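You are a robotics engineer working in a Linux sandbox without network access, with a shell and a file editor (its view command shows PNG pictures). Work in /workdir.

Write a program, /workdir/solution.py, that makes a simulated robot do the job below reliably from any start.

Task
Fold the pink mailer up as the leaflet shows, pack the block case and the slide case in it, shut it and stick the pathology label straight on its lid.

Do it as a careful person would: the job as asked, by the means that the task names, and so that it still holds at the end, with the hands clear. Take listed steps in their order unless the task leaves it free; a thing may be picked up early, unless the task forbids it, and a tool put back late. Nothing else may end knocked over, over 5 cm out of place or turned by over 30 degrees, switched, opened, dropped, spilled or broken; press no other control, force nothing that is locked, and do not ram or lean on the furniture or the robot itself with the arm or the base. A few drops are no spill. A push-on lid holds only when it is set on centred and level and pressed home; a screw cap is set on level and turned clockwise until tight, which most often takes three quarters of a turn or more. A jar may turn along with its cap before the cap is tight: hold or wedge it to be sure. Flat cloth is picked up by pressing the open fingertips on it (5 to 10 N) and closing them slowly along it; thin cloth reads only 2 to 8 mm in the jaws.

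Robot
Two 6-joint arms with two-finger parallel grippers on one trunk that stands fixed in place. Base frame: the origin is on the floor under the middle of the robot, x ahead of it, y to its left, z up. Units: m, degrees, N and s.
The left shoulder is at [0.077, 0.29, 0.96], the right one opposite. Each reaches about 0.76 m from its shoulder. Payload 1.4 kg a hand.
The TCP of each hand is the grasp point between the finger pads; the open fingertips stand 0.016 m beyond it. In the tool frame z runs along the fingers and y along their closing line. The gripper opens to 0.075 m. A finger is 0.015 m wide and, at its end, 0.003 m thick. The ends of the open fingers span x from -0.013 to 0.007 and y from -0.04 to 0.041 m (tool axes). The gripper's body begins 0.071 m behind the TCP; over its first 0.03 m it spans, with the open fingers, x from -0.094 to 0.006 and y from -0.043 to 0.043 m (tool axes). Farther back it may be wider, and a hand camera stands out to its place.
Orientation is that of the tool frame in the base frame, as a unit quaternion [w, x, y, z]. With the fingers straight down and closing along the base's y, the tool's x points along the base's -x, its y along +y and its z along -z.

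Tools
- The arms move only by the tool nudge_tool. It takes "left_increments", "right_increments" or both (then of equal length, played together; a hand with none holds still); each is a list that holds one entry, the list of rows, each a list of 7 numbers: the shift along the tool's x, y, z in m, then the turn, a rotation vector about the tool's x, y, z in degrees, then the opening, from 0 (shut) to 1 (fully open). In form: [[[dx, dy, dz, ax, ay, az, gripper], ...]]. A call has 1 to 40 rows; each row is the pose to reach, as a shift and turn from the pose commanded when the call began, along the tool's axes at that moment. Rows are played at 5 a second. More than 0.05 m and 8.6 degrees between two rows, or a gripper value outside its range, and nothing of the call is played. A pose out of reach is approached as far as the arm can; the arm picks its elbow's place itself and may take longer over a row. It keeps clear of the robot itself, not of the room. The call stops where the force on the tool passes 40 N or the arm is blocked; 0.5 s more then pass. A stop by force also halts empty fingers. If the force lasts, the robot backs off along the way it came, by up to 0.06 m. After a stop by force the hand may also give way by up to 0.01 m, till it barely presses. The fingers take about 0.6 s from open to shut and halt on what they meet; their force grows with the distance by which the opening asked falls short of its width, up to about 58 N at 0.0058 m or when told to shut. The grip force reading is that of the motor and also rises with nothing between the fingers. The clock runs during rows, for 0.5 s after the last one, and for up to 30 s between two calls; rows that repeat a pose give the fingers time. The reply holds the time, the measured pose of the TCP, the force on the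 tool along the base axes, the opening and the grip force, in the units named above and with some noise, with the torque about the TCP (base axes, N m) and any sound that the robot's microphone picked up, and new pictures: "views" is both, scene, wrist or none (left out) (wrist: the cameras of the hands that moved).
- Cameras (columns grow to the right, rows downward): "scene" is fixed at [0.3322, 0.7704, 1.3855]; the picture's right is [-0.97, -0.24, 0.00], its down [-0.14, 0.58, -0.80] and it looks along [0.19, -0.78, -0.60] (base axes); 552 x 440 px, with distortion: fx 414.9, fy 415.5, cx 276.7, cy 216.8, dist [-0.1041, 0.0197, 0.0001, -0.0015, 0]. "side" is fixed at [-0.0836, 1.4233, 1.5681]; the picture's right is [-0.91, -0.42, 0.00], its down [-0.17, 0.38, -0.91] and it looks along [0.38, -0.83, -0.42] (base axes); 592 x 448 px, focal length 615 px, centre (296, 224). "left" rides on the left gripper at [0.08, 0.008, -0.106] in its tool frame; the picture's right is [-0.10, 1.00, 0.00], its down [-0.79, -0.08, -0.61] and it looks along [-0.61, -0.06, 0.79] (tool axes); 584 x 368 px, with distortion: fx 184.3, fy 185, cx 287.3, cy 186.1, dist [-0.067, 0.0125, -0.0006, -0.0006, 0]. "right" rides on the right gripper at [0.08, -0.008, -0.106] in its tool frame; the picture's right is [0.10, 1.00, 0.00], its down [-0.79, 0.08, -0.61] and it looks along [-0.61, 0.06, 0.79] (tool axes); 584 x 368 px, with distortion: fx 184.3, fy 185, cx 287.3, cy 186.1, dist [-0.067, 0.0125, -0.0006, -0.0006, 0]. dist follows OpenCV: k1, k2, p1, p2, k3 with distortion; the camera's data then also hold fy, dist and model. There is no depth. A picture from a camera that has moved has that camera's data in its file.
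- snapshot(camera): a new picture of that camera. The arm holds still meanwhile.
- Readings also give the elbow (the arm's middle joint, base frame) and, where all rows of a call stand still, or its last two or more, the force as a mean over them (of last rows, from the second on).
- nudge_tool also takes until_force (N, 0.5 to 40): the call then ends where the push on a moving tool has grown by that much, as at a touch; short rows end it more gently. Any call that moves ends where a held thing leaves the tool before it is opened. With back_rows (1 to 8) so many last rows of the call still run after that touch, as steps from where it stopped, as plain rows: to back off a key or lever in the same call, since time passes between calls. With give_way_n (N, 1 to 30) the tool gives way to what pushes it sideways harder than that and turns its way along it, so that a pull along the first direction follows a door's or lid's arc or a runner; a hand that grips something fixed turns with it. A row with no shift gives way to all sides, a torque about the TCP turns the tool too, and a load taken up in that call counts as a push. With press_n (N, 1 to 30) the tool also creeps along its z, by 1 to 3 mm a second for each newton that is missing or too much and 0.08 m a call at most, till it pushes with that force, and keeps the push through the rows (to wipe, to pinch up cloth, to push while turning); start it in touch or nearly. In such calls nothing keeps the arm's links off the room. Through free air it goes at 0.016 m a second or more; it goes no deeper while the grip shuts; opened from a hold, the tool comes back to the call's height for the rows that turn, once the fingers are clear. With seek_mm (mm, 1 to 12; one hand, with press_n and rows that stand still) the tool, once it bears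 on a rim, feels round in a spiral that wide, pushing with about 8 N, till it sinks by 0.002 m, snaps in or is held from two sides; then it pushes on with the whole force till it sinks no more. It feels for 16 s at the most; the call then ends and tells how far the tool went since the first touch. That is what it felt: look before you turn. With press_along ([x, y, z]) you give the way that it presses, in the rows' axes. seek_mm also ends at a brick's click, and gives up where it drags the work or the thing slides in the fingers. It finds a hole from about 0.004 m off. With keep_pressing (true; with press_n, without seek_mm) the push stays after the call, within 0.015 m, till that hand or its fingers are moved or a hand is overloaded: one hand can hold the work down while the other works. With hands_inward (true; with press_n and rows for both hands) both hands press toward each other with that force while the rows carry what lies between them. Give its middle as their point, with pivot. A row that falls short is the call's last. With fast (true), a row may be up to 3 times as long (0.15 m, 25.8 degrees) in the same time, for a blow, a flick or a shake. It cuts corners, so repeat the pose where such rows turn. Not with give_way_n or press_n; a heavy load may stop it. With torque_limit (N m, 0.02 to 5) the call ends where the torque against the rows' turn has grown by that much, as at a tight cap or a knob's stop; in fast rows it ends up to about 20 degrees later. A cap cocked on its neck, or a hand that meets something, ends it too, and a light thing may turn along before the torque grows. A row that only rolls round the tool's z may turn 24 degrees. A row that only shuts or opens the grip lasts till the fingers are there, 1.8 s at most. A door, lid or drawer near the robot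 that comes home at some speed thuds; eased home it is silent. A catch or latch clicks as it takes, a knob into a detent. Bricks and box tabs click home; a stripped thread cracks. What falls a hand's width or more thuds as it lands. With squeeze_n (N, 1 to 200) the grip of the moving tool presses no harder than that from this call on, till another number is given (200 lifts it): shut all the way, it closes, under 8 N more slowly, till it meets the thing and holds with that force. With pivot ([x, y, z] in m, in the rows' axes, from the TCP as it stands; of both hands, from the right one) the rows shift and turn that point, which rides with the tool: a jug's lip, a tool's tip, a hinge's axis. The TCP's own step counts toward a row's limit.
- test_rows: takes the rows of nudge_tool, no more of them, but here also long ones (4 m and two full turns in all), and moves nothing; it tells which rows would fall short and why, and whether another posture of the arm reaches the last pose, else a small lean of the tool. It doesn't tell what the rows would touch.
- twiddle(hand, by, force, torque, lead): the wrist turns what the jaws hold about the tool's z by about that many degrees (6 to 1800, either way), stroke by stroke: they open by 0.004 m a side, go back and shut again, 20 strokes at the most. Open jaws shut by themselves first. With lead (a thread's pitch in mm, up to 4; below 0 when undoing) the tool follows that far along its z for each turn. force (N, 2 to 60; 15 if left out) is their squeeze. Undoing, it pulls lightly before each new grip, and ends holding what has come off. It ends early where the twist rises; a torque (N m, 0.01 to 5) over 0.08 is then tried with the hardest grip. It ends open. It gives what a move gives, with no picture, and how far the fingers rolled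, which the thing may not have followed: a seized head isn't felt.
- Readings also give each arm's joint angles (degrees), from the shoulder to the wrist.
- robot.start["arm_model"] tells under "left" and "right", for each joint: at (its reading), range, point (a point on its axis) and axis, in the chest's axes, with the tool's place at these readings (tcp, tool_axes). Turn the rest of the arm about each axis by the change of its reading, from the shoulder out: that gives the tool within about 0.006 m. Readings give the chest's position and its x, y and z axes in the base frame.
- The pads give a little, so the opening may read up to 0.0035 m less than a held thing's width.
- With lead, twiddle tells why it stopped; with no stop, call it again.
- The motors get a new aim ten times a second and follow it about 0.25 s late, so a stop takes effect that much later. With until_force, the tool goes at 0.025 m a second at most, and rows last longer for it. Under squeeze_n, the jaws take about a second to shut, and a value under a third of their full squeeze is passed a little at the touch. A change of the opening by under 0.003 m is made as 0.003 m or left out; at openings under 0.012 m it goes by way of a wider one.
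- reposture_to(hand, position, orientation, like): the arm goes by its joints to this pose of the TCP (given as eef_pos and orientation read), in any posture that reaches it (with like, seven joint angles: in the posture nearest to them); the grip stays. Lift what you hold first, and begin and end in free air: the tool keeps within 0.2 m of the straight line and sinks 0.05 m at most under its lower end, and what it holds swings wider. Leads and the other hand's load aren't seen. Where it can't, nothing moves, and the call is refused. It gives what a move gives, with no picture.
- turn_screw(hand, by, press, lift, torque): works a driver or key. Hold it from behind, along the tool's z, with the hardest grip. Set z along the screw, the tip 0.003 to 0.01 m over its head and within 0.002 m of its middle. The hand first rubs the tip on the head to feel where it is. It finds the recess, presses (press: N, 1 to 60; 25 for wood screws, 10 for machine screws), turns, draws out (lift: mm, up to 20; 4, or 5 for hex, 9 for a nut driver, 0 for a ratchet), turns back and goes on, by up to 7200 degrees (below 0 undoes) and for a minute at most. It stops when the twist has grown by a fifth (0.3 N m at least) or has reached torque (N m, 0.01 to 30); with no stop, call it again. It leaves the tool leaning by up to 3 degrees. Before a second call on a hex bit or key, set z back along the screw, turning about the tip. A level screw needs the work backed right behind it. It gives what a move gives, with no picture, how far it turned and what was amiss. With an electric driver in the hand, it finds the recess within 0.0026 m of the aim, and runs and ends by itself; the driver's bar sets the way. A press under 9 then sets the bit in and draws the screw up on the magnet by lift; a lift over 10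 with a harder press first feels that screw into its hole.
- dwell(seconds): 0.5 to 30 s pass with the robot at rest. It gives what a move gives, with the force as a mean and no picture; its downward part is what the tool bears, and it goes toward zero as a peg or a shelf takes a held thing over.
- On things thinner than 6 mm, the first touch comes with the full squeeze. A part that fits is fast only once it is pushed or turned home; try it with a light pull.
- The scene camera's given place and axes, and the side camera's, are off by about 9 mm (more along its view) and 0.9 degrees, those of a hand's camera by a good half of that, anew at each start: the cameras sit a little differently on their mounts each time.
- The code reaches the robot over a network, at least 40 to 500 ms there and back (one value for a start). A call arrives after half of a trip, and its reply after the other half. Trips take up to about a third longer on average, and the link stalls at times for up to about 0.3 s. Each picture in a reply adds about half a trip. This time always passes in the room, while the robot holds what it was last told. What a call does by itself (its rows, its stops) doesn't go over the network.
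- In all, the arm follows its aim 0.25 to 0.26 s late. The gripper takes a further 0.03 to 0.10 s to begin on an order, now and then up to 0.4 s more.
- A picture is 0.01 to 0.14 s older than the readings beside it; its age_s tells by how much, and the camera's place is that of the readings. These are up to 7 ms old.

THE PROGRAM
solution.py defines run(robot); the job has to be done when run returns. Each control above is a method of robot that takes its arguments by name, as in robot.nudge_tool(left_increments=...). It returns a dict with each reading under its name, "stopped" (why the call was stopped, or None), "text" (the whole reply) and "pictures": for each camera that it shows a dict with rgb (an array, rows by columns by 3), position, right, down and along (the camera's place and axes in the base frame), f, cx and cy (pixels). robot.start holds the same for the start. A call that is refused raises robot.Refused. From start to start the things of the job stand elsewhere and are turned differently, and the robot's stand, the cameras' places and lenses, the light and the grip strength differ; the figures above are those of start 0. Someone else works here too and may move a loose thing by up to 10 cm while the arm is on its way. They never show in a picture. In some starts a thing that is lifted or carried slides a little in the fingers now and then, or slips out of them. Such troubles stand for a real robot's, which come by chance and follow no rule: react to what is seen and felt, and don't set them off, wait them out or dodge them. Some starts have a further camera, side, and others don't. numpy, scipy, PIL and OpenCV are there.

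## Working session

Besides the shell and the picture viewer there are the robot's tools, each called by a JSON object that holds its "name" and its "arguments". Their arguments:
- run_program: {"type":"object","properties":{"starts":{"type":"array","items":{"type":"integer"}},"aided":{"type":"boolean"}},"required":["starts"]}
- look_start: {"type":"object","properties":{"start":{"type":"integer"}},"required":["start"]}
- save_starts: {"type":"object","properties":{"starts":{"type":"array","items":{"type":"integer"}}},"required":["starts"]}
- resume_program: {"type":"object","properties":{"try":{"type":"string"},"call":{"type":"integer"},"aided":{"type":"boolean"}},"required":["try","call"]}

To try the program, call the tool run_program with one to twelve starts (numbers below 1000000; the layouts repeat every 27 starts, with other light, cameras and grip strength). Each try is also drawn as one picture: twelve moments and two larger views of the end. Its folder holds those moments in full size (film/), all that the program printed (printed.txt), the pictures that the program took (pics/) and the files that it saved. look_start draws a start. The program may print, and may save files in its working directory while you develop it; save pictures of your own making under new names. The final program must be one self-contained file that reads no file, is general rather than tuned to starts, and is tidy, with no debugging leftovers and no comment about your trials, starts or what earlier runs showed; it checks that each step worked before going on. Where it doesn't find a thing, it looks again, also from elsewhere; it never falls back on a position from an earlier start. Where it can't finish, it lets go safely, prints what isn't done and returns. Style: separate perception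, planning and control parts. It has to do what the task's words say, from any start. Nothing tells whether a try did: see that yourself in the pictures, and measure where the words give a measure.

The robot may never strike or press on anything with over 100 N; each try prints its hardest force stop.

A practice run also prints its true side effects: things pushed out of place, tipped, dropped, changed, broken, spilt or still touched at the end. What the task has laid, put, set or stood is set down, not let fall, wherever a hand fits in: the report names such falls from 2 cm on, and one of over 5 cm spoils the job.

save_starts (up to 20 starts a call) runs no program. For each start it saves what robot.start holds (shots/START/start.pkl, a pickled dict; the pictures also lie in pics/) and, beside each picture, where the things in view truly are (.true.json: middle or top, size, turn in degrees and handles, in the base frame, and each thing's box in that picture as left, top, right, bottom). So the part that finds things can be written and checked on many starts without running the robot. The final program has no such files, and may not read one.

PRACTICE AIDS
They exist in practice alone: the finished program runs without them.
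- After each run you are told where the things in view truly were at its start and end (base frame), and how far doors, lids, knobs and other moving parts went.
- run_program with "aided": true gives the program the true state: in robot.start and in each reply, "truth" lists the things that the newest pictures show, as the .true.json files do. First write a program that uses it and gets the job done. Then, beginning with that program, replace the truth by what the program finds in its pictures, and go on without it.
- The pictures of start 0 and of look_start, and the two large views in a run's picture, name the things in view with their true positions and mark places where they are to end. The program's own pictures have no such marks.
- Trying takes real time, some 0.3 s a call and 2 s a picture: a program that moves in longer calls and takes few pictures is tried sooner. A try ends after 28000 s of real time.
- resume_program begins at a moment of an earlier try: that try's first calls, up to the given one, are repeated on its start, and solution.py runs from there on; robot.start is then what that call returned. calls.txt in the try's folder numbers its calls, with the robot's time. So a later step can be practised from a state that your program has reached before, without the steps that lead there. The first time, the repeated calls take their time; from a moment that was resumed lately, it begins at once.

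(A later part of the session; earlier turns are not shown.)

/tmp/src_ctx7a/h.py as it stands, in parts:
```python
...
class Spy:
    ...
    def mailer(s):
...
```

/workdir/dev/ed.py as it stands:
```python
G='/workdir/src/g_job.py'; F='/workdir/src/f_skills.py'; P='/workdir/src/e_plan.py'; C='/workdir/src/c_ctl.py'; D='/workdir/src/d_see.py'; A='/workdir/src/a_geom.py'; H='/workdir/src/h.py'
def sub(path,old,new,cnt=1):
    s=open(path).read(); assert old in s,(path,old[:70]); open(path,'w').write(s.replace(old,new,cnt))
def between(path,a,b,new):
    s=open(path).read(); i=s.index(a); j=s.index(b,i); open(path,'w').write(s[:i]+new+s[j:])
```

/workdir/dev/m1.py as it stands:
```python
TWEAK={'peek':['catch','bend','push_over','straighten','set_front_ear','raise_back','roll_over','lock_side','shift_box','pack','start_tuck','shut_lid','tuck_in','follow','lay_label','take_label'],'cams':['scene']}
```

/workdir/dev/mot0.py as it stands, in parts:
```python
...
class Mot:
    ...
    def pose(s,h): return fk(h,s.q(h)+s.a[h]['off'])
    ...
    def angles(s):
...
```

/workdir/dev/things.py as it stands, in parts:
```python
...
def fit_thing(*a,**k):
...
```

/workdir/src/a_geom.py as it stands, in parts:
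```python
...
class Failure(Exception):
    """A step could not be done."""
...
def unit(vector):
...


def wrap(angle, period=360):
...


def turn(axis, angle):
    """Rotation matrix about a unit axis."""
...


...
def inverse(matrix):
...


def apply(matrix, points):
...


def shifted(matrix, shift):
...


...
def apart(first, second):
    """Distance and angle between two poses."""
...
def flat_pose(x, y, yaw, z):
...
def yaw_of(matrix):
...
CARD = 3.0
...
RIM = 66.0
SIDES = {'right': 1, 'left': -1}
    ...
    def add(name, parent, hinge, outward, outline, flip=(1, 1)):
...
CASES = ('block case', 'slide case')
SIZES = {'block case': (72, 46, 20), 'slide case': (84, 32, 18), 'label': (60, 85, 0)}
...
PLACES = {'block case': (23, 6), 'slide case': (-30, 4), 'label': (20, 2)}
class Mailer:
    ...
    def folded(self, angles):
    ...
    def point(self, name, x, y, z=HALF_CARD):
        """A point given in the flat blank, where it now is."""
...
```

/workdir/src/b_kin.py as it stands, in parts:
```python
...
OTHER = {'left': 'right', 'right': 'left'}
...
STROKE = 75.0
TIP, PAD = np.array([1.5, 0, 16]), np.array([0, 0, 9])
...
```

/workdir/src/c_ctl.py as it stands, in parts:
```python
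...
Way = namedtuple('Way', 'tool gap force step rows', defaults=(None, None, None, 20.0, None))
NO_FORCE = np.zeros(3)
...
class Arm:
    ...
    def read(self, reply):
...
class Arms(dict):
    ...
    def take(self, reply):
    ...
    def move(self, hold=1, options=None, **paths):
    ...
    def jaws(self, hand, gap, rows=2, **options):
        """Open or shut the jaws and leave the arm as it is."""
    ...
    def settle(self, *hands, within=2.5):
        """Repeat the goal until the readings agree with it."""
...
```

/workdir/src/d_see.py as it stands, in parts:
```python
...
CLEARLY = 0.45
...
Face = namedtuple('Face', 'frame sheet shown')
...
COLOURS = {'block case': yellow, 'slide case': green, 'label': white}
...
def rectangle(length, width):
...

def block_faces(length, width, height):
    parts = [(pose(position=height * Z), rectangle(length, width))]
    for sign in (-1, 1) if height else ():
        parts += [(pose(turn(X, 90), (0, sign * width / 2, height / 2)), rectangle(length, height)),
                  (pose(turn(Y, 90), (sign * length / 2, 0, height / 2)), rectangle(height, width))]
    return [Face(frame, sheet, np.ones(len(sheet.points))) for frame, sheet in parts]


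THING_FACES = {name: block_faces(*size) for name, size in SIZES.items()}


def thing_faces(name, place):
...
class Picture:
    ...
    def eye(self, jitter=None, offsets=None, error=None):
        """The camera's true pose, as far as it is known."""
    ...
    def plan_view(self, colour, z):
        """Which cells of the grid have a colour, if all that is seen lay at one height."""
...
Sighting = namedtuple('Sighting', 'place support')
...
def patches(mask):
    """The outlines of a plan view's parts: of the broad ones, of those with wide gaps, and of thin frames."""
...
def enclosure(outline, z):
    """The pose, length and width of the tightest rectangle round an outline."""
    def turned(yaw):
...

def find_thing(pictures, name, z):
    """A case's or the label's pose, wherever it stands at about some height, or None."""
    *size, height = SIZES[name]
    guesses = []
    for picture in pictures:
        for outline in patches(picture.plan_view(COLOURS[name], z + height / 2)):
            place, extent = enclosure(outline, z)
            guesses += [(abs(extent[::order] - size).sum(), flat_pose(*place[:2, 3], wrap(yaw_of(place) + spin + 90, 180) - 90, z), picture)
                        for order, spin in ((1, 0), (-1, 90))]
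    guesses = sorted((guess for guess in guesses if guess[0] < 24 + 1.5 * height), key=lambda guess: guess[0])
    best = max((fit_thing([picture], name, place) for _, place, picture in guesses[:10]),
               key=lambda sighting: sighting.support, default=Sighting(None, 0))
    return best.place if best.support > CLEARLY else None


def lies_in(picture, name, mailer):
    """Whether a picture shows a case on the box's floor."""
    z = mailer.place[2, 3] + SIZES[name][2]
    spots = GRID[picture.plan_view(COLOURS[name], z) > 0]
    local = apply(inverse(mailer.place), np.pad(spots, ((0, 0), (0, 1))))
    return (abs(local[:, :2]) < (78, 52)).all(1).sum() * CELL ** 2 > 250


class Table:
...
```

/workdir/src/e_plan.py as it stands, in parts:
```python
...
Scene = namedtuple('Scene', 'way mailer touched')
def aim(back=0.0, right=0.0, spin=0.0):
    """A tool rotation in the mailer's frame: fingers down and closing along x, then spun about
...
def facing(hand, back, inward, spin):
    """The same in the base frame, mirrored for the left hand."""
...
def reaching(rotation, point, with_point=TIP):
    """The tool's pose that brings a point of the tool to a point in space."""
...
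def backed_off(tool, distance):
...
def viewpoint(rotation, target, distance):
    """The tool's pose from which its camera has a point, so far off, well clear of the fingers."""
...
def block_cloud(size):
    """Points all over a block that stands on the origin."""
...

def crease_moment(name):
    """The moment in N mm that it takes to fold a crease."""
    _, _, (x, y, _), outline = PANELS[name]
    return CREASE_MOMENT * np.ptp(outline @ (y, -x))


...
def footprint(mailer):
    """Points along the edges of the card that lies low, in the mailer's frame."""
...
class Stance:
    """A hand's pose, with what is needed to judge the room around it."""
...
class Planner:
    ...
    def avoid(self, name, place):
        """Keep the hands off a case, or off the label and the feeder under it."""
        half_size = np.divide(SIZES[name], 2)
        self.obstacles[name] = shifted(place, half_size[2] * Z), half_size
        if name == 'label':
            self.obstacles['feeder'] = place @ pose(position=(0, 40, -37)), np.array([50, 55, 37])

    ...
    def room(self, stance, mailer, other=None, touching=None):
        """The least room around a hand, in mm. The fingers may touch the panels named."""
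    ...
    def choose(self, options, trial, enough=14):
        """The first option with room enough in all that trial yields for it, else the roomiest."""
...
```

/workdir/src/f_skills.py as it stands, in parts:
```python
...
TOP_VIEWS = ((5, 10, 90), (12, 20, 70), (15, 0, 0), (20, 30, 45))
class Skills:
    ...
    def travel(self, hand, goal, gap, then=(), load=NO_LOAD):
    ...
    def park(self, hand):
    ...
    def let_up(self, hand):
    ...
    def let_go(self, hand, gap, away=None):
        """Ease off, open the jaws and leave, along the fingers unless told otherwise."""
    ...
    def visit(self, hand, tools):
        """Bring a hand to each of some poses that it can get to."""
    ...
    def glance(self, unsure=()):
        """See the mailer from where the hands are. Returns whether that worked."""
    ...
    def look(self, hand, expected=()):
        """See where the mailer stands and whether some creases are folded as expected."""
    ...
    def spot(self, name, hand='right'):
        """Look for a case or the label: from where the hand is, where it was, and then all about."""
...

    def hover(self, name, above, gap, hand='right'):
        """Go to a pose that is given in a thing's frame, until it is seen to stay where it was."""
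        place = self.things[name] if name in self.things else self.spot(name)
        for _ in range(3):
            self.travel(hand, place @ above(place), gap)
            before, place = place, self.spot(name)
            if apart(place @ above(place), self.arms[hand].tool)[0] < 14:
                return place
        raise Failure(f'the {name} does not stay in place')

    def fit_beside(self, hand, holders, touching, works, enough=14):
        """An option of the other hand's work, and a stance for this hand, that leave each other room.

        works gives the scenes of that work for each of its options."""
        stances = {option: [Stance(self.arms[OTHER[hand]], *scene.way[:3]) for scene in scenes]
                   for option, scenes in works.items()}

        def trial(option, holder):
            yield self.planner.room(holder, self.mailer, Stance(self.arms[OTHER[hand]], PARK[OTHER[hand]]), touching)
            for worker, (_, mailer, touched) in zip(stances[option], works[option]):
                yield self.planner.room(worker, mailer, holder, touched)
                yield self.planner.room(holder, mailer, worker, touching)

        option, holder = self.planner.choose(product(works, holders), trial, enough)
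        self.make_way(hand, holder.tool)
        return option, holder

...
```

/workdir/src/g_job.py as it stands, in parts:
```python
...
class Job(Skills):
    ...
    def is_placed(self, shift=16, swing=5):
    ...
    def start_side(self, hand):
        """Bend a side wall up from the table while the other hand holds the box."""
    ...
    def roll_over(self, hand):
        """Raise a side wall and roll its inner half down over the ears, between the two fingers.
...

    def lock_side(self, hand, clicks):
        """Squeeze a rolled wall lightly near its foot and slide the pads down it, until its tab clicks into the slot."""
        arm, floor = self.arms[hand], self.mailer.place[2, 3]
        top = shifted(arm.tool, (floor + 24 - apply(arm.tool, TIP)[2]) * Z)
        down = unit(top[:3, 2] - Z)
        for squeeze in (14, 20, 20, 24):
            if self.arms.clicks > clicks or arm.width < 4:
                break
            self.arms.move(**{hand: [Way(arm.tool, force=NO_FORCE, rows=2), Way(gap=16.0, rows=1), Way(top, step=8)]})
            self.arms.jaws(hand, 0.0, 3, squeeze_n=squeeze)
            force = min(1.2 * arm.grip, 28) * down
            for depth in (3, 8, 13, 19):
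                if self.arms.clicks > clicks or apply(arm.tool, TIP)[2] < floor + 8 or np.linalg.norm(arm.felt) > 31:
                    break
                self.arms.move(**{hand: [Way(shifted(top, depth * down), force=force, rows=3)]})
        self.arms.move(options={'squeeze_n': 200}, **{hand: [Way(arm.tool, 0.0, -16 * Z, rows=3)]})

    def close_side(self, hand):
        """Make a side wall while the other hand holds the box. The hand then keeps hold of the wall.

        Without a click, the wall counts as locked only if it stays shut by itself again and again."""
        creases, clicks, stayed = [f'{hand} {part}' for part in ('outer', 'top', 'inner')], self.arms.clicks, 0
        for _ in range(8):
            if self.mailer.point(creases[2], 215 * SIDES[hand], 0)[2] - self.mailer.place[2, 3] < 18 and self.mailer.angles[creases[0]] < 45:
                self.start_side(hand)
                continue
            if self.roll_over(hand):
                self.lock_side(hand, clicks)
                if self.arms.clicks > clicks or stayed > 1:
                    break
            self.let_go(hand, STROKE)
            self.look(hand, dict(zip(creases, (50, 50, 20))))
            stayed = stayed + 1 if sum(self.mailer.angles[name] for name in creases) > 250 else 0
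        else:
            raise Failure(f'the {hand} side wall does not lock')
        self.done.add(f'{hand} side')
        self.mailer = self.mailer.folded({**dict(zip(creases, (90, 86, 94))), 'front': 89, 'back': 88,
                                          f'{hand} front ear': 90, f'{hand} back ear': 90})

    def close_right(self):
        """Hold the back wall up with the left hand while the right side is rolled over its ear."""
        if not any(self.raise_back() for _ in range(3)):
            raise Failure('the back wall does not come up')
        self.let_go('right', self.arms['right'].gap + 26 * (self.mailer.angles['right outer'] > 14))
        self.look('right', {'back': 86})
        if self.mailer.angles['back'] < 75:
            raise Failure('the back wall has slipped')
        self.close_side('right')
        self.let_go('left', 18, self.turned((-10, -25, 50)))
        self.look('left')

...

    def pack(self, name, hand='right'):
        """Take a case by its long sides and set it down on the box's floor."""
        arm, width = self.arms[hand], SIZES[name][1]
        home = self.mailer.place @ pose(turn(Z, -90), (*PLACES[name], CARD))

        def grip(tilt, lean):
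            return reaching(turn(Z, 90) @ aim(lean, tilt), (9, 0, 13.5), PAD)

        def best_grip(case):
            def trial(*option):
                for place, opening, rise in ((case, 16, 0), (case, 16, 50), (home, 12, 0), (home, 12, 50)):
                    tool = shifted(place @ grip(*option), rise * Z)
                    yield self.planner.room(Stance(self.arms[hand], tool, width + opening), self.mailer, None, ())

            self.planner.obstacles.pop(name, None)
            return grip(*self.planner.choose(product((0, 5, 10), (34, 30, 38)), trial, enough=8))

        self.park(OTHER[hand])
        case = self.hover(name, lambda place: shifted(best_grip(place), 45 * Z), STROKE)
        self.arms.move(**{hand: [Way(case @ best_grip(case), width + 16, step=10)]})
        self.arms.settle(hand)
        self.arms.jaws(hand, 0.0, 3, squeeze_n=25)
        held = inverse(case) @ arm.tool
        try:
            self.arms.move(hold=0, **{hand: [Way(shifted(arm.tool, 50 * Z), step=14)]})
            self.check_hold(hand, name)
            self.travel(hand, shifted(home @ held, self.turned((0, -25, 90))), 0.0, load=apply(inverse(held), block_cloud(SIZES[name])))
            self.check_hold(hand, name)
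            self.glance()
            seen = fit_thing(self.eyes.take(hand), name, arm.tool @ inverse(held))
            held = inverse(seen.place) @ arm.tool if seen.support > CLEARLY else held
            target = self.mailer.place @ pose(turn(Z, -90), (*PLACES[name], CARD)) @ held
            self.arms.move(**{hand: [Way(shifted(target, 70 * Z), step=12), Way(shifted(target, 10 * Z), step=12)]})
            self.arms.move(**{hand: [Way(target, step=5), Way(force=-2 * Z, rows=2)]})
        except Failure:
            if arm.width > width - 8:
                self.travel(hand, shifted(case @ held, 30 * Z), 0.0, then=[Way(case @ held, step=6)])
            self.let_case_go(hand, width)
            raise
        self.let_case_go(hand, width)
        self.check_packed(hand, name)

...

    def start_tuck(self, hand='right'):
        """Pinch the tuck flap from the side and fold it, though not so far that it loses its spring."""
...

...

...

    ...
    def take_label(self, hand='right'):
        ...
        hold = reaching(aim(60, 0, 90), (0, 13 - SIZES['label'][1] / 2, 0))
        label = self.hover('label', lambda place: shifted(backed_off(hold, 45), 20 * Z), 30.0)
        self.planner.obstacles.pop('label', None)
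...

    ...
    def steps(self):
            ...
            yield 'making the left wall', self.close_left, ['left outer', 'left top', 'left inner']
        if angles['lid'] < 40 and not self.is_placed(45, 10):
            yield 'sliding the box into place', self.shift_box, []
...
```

```bash
cd /workdir && python3 - <<'E'
exec(open('dev/ed.py').read())
between(D,'def block_faces','THING_FACES','''def block_faces(length, width, height):
    parts = [(pose(position=height * Z), rectangle(length, width), 1)]
    if height:
        parts += [(np.eye(4), rectangle(length, width), 0)]
        for sign in (-1, 1):
            parts += [(pose(turn(X, 90), (0, sign * width / 2, height / 2)), rectangle(length, height), 1),
                      (pose(turn(Y, 90), (sign * length / 2, 0, height / 2)), rectangle(height, width), 1)]
    return [Face(frame, sheet, np.full(len(sheet.points), shown)) for frame, sheet, shown in parts]


''')
between(D,'def find_thing','def lies_in','''def find_thing(pictures, name, z):
    """A case's or the label's pose, wherever it lies at about some height, or None.

    A case that does not lie flat may lie on its side or aslant."""
    length, width, height = SIZES[name]
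    flat, tipped = (np.eye(4), width, height), (pose(turn(X, 90), (0, height / 2, width / 2)), height, width)
    for (rest, broad, tall), tilt in [(flat, 0.1), (tipped, 0.1), (flat, 6)][:3 if name in CASES else 1]:
        guesses = []
        for picture in pictures:
            for outline in patches(picture.plan_view(COLOURS[name], z + tall / 2)):
                place, extent = enclosure(outline, z)
                guesses += [(abs(extent[::order] - (length, broad)).sum(), picture,
                             flat_pose(*place[:2, 3], wrap(yaw_of(place) + spin + 90, 180) - 90, z) @ rest)
                            for order, spin in ((1, 0), (-1, 90))]
        guesses = sorted((guess for guess in guesses if guess[0] < 24 + 1.5 * tall), key=lambda guess: guess[0])
        best = max((fit_thing([picture], name, place, tilt) for _, picture, place in guesses[:10]),
                   key=lambda sighting: sighting.support, default=Sighting(None, 0))
        if best.support > CLEARLY:
            return best.place
    return None


''')
sub(P,'''def crease_moment(name):''','''def footprint(name, place):
    """The upright frame under the middle of a case, however it lies."""
    points = apply(place, block_cloud(SIZES[name]))
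    return flat_pose(*points.mean(0)[:2], yaw_of(place), points[:, 2].min())


def crease_moment(name):''')
sub(P,"shifted(place, half_size[2] * Z), half_size","place @ pose(position=half_size[2] * Z), half_size")
between(G,'    def pack(self','    def start_tuck','''    def pack(self, name, hand='right'):
        """Take a case by its long sides and set it down on the box's floor."""
        arm, opening = self.arms[hand], SIZES[name][1] + 18

        def home():
            return self.mailer.place @ pose(turn(Z, -90), (*PLACES[name], CARD))

        def grip(tilt, lean):
            return reaching(turn(Z, 90) @ aim(lean, tilt), (9, 0, 13.5), PAD)

        def best_grip(case, rise=0):
            def trial(*option):
                for (place, gap), height in product(((foot, opening), (home(), opening - 6)), (0, 50)):
                    yield self.planner.room(Stance(arm, shifted(place @ grip(*option), height * Z), gap), self.mailer, None, ())

            foot = footprint(name, case)
            self.planner.obstacles.pop(name, None)
            return shifted(foot @ grip(*self.planner.choose(product((0, 5, 10), (34, 30, 38)), trial, enough=8)), rise * Z)

        self.park(OTHER[hand])
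        if name not in self.things and self.is_packed(hand, name):
            return self.done.add(name)
        case = self.hover(name, partial(best_grip, rise=45), STROKE)
        self.arms.move(**{hand: [Way(best_grip(case, 36), opening, step=10), Way(rows=1), Way(best_grip(case), step=10)]})
        self.arms.settle(hand)
        self.arms.jaws(hand, 0.0, 3, squeeze_n=25)
        width, held = arm.width, inverse(arm.tool) @ case
        del self.things[name]
        try:
            self.check_hold(hand, name)
            self.arms.move(hold=0, **{hand: [Way(shifted(arm.tool, 50 * Z), step=14)]})
            self.check_hold(hand, name)
            target = home() @ inverse(footprint(name, case)) @ case @ inverse(held)
            self.travel(hand, shifted(target, self.turned((0, -25, 90))), 0.0, load=apply(held, block_cloud(SIZES[name])))
            self.glance()
            self.check_hold(hand, name)
            seen = fit_thing(self.eyes.take(hand), name, arm.tool @ held)
            target = home() @ inverse(footprint(name, seen.place if seen.support > CLEARLY else arm.tool @ held)) @ arm.tool
            self.arms.move(**{hand: [Way(shifted(target, 70 * Z), step=12), Way(shifted(target, 10 * Z), step=12)]})
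            self.check_hold(hand, name)
            self.arms.move(**{hand: [Way(target, step=5), Way(force=-2 * Z, rows=2)]})
        except Failure:
            if arm.width > 12:
                self.travel(hand, shifted(case @ inverse(held), 30 * Z), 0.0, then=[Way(case @ inverse(held), step=6)])
            raise
        finally:
            self.arms.jaws(hand, width + 12, 3, squeeze_n=200)
            self.arms.move(hold=0, **{hand: [Way(force=NO_FORCE, rows=1), Way(shifted(arm.goal, self.turned((0, -12, 85))), step=14)]})
        if self.is_packed(hand, name):
            self.done.add(name)

    def check_hold(self, hand, name):
        if self.arms[hand].width < 12:
            raise Failure(f'the {name} is not in the hand')

    def is_packed(self, hand, name):
        floor = self.mailer.point('floor', *PLACES[name], CARD)
        views = [viewpoint(facing(hand, *view), floor, 290) for view in TOP_VIEWS]
        return any(lies_in(*self.eyes.take(hand), name, self.mailer) for _ in self.visit(hand, views))

''')
between(F,'    def hover(self','    def fit_beside','''    def hover(self, name, above, gap, hand='right'):
        """Go to the pose that above gives for a thing's place, until the thing is seen to stay where it was."""
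        place = self.things[name] if name in self.things else self.spot(name)
        for _ in range(3):
            self.travel(hand, above(place), gap)
            place = self.spot(name)
            if apart(above(place), self.arms[hand].tool)[0] < 14:
                return place
        raise Failure(f'the {name} does not stay in place')

''')
sub(G,"lambda place: shifted(backed_off(hold, 45), 20 * Z), 30.0)","lambda place: place @ shifted(backed_off(hold, 45), 20 * Z), 30.0)")
between(G,'    def lock_side(self','    def close_right','''    def lock_side(self, hand, clicks):
        """Squeeze a rolled wall lightly near its foot and slide the pads down it, until its tab clicks into the slot."""
        arm, floor = self.arms[hand], self.mailer.place[2, 3]
        top = shifted(arm.tool, (floor + 24 - apply(arm.tool, TIP)[2]) * Z)
        down, squeeze = unit(top[:3, 2] - Z), 12
        for _ in range(4):
            if self.arms.clicks > clicks or arm.width < 4:
                break
            self.arms.move(**{hand: [Way(arm.tool, force=NO_FORCE, rows=2), Way(gap=16.0, rows=1), Way(top, step=8)]})
            self.arms.jaws(hand, 0.0, 3, squeeze_n=squeeze)
            grip = arm.grip
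            for depth in (3, 8, 13, 19) if grip < 28 else ():
                if self.arms.clicks > clicks or apply(arm.tool, TIP)[2] < floor + 8 or np.linalg.norm(arm.felt) > 33:
                    break
                self.arms.move(**{hand: [Way(shifted(top, depth * down), force=min(1.3 * grip, 30) * down, rows=3)]})
            squeeze = float(np.clip(squeeze + 0.6 * (21 - grip), 8, 22))
        self.arms.move(options={'squeeze_n': 200}, **{hand: [Way(arm.tool, 0.0, -16 * Z, rows=3)]})

    def press_side(self, hand):
        """Press on the top of a rolled wall whose tab has entered the slot without locking."""
        sign = SIDES[hand]
        creases = {f'{hand} outer': 90, f'{hand} top': 80, f'{hand} inner': 100}
        self.mailer = self.mailer.folded(creases)
        tools = [(self.mailer.place @ reaching(aim(back, -sign * inward, spin), (80.5 * sign, -5, RIM)),)
                 for back, inward, spin in product((10, 20), (10, 20), (90 * sign, 0))]
        tool, = self.planner.choose(tools, lambda tool: self.planner.trial(hand, [Scene(Way(tool, 0.0, -16 * Z), self.mailer, (*creases,))]))
        self.travel(hand, shifted(tool, 20 * Z), 0.0, then=[Way(tool, step=6), Way(force=-16 * Z, rows=5), Way(rows=2)])
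        self.let_up(hand)

    def close_side(self, hand):
        """Make a side wall while the other hand holds the box.

        Without a click, the wall counts as locked only if it stays shut by itself when pressed again and again."""
        creases, clicks, pressed = [f'{hand} {part}' for part in ('outer', 'top', 'inner')], self.arms.clicks, 0
        for _ in range(9):
            if self.mailer.point(creases[2], 215 * SIDES[hand], 0)[2] - self.mailer.place[2, 3] < 18 and self.mailer.angles[creases[0]] < 45:
                self.start_side(hand)
                continue
            if sum(self.mailer.angles[name] for name in creases) > 255:
                if pressed == 2:
                    break
                self.press_side(hand)
                pressed += 1
            elif self.roll_over(hand):
                self.lock_side(hand, clicks)
                pressed = 0
            if self.arms.clicks > clicks:
                break
            self.let_go(hand, STROKE)
            self.look(hand, dict(zip(creases, (50, 50, 20))))
        else:
            raise Failure(f'the {hand} side wall does not lock')
        self.done.add(f'{hand} side')
        self.mailer = self.mailer.folded({**dict(zip(creases, (90, 86, 94))), 'front': 89, 'back': 88,
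                                          f'{hand} front ear': 90, f'{hand} back ear': 90})

''')
sub(G,"self.is_placed(45, 10)","self.is_placed(35, 10)")
E
./mk dev/m1.py; cat dev/things.py | cut -c1-330; cat dev/all.sh
```

```text
exec(open('/workdir/dev/lib.py').read())
_ft=fit_thing
def fit_thing(*a,**k):
    r=_ft(*a,**k); S.append(r.support); return r
for run in sys.argv[1:]:
    for f in sorted(os.listdir(f'/workdir/runs/{run}/looks')):
        d,pics=load_look(run,int(f[:3]))
        if d['kind']!='thing': continue
        S=[]; t=time.time(); p=find_thing(pics,d['name'],d['z']); T=true_thing(d,d['name']); e=lambda p:'NONE' if p is None else '%s %.1f'%((inverse(T)@p)[:3,3],yaw_of(inverse(T)@p))
        print(run[:3],run[9:],f[:3],d['name'][:5],len(pics),'%.2f'%max(S,default=0),len(S),'%.1fs'%(time.time()-t),e(p))
#!/bin/bash
# fake-run layouts; prints one line each
cp /workdir/solution.py /tmp/sol_all.py
printf "%s\n" "$@" | OMP_NUM_THREADS=1 OPENBLAS_NUM_THREADS=1 SOL=/tmp/sol_all.py xargs -P2 -I{} sh -c 'timeout 400 python3 /workdir/dev/fake.py {} > /tmp/fake_{}.out 2>&1'
for s in "$@"; do f=/tmp/fake/$s/log.txt
 echo "$s: slides $(grep -c '== sliding' $f) at $(grep -A40 '== raising the front' $f | grep -m1 SEE | grep -o '\[[^]]*\]' | head -1) then $(grep SEE $f | tail -1| grep -o '\[[^]]*\]' | head -1) $(tail -1 $f | cut -c8-22) $(head -c 90 /tmp/fake_$s.out) $(grep FAILURE $f | sort | uniq -c | sort -rn | head -3 | cut -c6-90 | tr '\n' ';') $(grep -c '!! arms' $f)!"
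done
```

```bash
cd /workdir && python3 - <<'E'
exec(open('dev/ed.py').read())
between(G,"        creases, clicks, pressed =","            self.let_go(hand, STROKE)",'''        creases, clicks, stayed = [f'{hand} {part}' for part in ('outer', 'top', 'inner')], self.arms.clicks, 0
        for _ in range(10):
            if self.mailer.point(creases[2], 215 * SIDES[hand], 0)[2] - self.mailer.place[2, 3] < 18 and self.mailer.angles[creases[0]] < 45:
                self.start_side(hand)
                continue
            stayed = stayed + 1 if sum(self.mailer.angles[name] for name in creases) > 255 else 0
            if stayed % 2:
                self.press_side(hand)
            elif self.roll_over(hand):
                self.lock_side(hand, clicks)
            if self.arms.clicks > clicks or stayed == 4:
                break
''')
sub(G,"stays shut by itself when pressed again and again","stays shut by itself again and again")
E
./mk dev/m1.py; python3 dev/things.py 070_start17 2>&1 | tail -32; (dev/all.sh 20 2 4 17 0 1 | cut -c1-250)
```

```text
070 17 068 slide 1 0.78 3 0.1s [0.1 5.8 2.5] -0.6
070 17 069 slide 1 0.90 6 0.2s [ 5.5 10.3  2.9] 0.3
070 17 070 slide 1 0.92 6 0.2s [ 7.  10.5  1.1] -0.9
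070 17 071 slide 1 0.00 0 0.0s NONE
070 17 072 slide 1 0.82 6 0.2s [ 4.3 11.9  0.7] -0.5
070 17 073 slide 1 0.84 6 0.2s [2.5 6.2 3. ] -0.3
070 17 074 slide 1 0.52 6 0.2s [-12.    7.2   4.6] -0.5
070 17 075 slide 1 0.82 6 0.2s [5.  7.4 4. ] -0.7
070 17 077 slide 1 0.83 3 0.1s [-0.5  5.8  2.8] -0.6
070 17 078 slide 1 0.90 6 0.2s [5.6 9.6 3.5] 0.3
070 17 079 slide 1 0.92 6 0.2s [ 7.  10.3  1.4] -0.9
070 17 080 slide 1 0.00 0 0.0s NONE
070 17 081 slide 1 0.82 6 0.2s [ 4.5 12.   0.8] -0.6
070 17 082 slide 1 0.84 6 0.2s [2.5 6.3 3.2] -0.4
070 17 083 slide 1 0.50 6 0.2s [-14.5   7.3   4.3] -0.6
070 17 084 slide 1 0.47 3 0.1s [ 0.1  4.1 -6.8] -0.8
070 17 086 slide 1 0.81 3 0.1s [-0.   5.9  2.9] -0.7
070 17 087 slide 1 0.90 6 0.2s [5.8 9.9 3.4] 0.2
070 17 088 slide 1 0.92 6 0.2s [ 6.7 10.4  1.1] -0.9
070 17 089 slide 1 0.00 0 0.0s NONE
070 17 090 slide 1 0.83 6 0.2s [ 4.8 11.8  1. ] -0.5
070 17 091 slide 1 0.84 6 0.2s [2.2 6.3 2.8] -0.4
070 17 092 slide 1 0.53 6 0.2s [-12.    7.1   4.3] -0.5
070 17 093 slide 1 0.47 3 0.1s [ 0.3  3.9 -6.7] -0.8
070 17 094 slide 1 0.79 3 0.1s [2.9 6.9 2.7] -1.1
070 17 095 slide 1 0.89 6 0.2s [5.9 9.8 3.7] 0.3
070 17 096 slide 1 0.92 6 0.2s [ 6.6 10.5  1.1] -0.9
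070 17 097 slide 1 0.00 0 0.0s NONE
070 17 098 slide 1 0.81 6 0.2s [ 4.5 12.   0.8] -0.7
070 17 099 slide 1 0.84 6 0.2s [2.4 6.4 3.1] -0.4
070 17 100 slide 1 0.51 6 0.2s [-13.6   7.3   4.5] -0.7
070 17 101 slide 1 0.82 6 0.2s [4.7 7.7 4.3] -0.7
20: slides 2 at [413.0 70.0 -90.0] then [410.0 20.0 -90.0] call 259 488s M                                                   ~^^^^^^^^^^
  File "solution.py", line 2  0!
2: slides 2 at [413.0 175.0 -90.0] then [410.0 70.0 -90.0] call 254 471s M                                                   ~^^^^^^^^^^
  File "solution.py", line 2  0!
4: slides 3 at [413.0 70.0 -90.0] then [410.0 20.0 -90.0] call 264 502s M                                                   ~^^^^^^^^^^
  File "solution.py", line 2  0!
17: slides 3 at [413.0 45.0 -90.0] then [413.0 45.0 -90.0] call 258 496s M                                                   ~^^^^^^^^^^
  File "solution.py", line 2  0!
0: slides 2 at [413.0 145.0 -90.0] then [410.0 20.0 -90.0] call 255 474s M                                                   ~^^^^^^^^^^
  File "solution.py", line 2  0!
1: slides 2 at [433.0 45.0 -90.0] then [433.0 45.0 -90.0] call 263 493s M                                                   ~^^^^^^^^^^
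  File "solution.py", line 2  0!
```

```bash
cd /workdir && tail -12 /tmp/fake/20/log.txt | cut -c1-200; grep -n "def grip\|case" dev/fake.py | cut -c1-400
```

```text
    action()
    ~~~~~~^^
  File "solution.py", line 2000, in pack
    case = self.hover(name, partial(best_grip, rise=45), STROKE)
  File "solution.py", line 1567, in hover
    self.travel(hand, above(place), gap)
                      ~~~~~^^^^^^^
  File "solution.py", line 1993, in best_grip
    foot = footprint(name, case)
TypeError: footprint() takes 1 positional argument but 2 were given

== end call 259 488s M(389 33 1|-87 t0) 
9:L=tp(T['pathology label'],823); TH={'label':L,'block case':L@pose(turn(Z,0),(0,-100.6,-75)),'slide case':L@pose(turn(Z,0),(0,-172.6,-75))}
29:        s.cmd={h:read_tool(s.start,h) for h in HANDS}; s.r['text']=''; s.r['stopped']=None; s.case=0
35:        if 'squeeze_n' in k: s.case=0 if k['squeeze_n']>100 else .031 if 'block case' in G['JOB'].done else .045
41:                s.r[h+'_eef_pos']=M[:3,3]/1e3; s.r[h+'_orientation']=[w,x,y,z]; s.r[h+'_grip_width']=max(rows[-1,6]*.075,.002,s.case*(h=='right'))
```

```bash
cd /workdir && sed -i 's/footprint(name, /base_of(name, /g' src/e_plan.py src/g_job.py && ./mk dev/m1.py && sed -n '/^def place_of/,/^def next_stop/p' src/e_plan.py && (dev/all.sh 20 2 4 17 0 1 | cut -c1-250)
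```

```text
def place_of(mailer):
    return np.r_[mailer.place[:2, 3], yaw_of(mailer.place)]


def working_room(table, mailer, places):
    """For each place, the room that is left for the mailer and for the fingers that lift its flaps."""
    landings = [(0, -130 if mailer.angles['front'] < 25 else -60, 0)]
    landings += [(228 * sign, -15, 0) for side, sign in SIDES.items() if mailer.angles[f'{side} outer'] < 45]
    clear = table.clearance(placed(np.vstack([footprint(mailer), landings]), places)).min(-1) - 5
    return np.minimum(clear, table.inside(placed(np.array(landings), places)).min(-1))


def working_place(table, mailer):
    """The place nearest to the arms' middle that has room to work, or else the roomiest."""
    wished = BOX_PLACE if mailer.angles['left outer'] > 80 else BLANK_PLACE
    places = np.array(list(product(wished[0] + np.arange(0, 160, 5), wished[1] + np.arange(0, 240, 5), [SQUARE])))
    lack = np.maximum(8 - working_room(table, mailer, places), 0)
    return places[np.argmin(np.linalg.norm(places[:, :2] - wished, axis=1) + 20 * lack)]


def next_stop(table, mailer, target):
20: slides 2 at [413.0 70.0 -90.0] then [410.0 20.0 -90.0] call 452 804s M   0!
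2: slides 2 at [413.0 175.0 -90.0] then [410.0 70.0 -90.0] call 446 781s M   0!
4: slides 3 at [413.0 70.0 -90.0] then [410.0 20.0 -90.0] call 457 818s M   0!
17: slides 3 at [413.0 45.0 -90.0] then [413.0 45.0 -90.0] call 451 810s M   0!
0: slides 2 at [413.0 145.0 -90.0] then [410.0 20.0 -90.0] call 450 794s M   0!
1: slides 2 at [433.0 45.0 -90.0] then [433.0 45.0 -90.0] call 456 809s M   0!
```

```bash
cd /workdir && cat src/[a-g]_*.py | grep -o "^def [a-z_]*\|^class [A-Za-z]*" | sort | uniq -d; time (dev/all.sh 3 5 6 7 9 10 11 12 | cut -c1-250)
```

```text
3: slides 2 at [413.0 185.0 -90.0] then [410.0 55.0 -90.0] call 449 801s M   0!
5: slides 1 at [413.0 45.0 -90.0] then [413.0 45.0 -90.0] call 441 785s M   0!
6: slides 1 at [413.0 45.0 -90.0] then [413.0 45.0 -90.0] call 441 784s M   0!
7: slides 2 at [413.0 165.0 -90.0] then [410.0 50.0 -90.0] call 449 786s M   0!
9: slides 3 at [418.0 105.0 -90.0] then [415.0 20.0 -90.0] call 459 830s M   0!
10: slides 2 at [413.0 45.0 -90.0] then [413.0 45.0 -90.0] call 448 801s M   0!
11: slides 2 at [413.0 140.0 -90.0] then [410.0 20.0 -90.0] call 450 795s M   0!
12: slides 2 at [418.0 85.0 -90.0] then [410.0 20.0 -90.0] call 450 802s M   0!
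real	1m19.688s
user	2m35.330s
sys	0m1.654s
```

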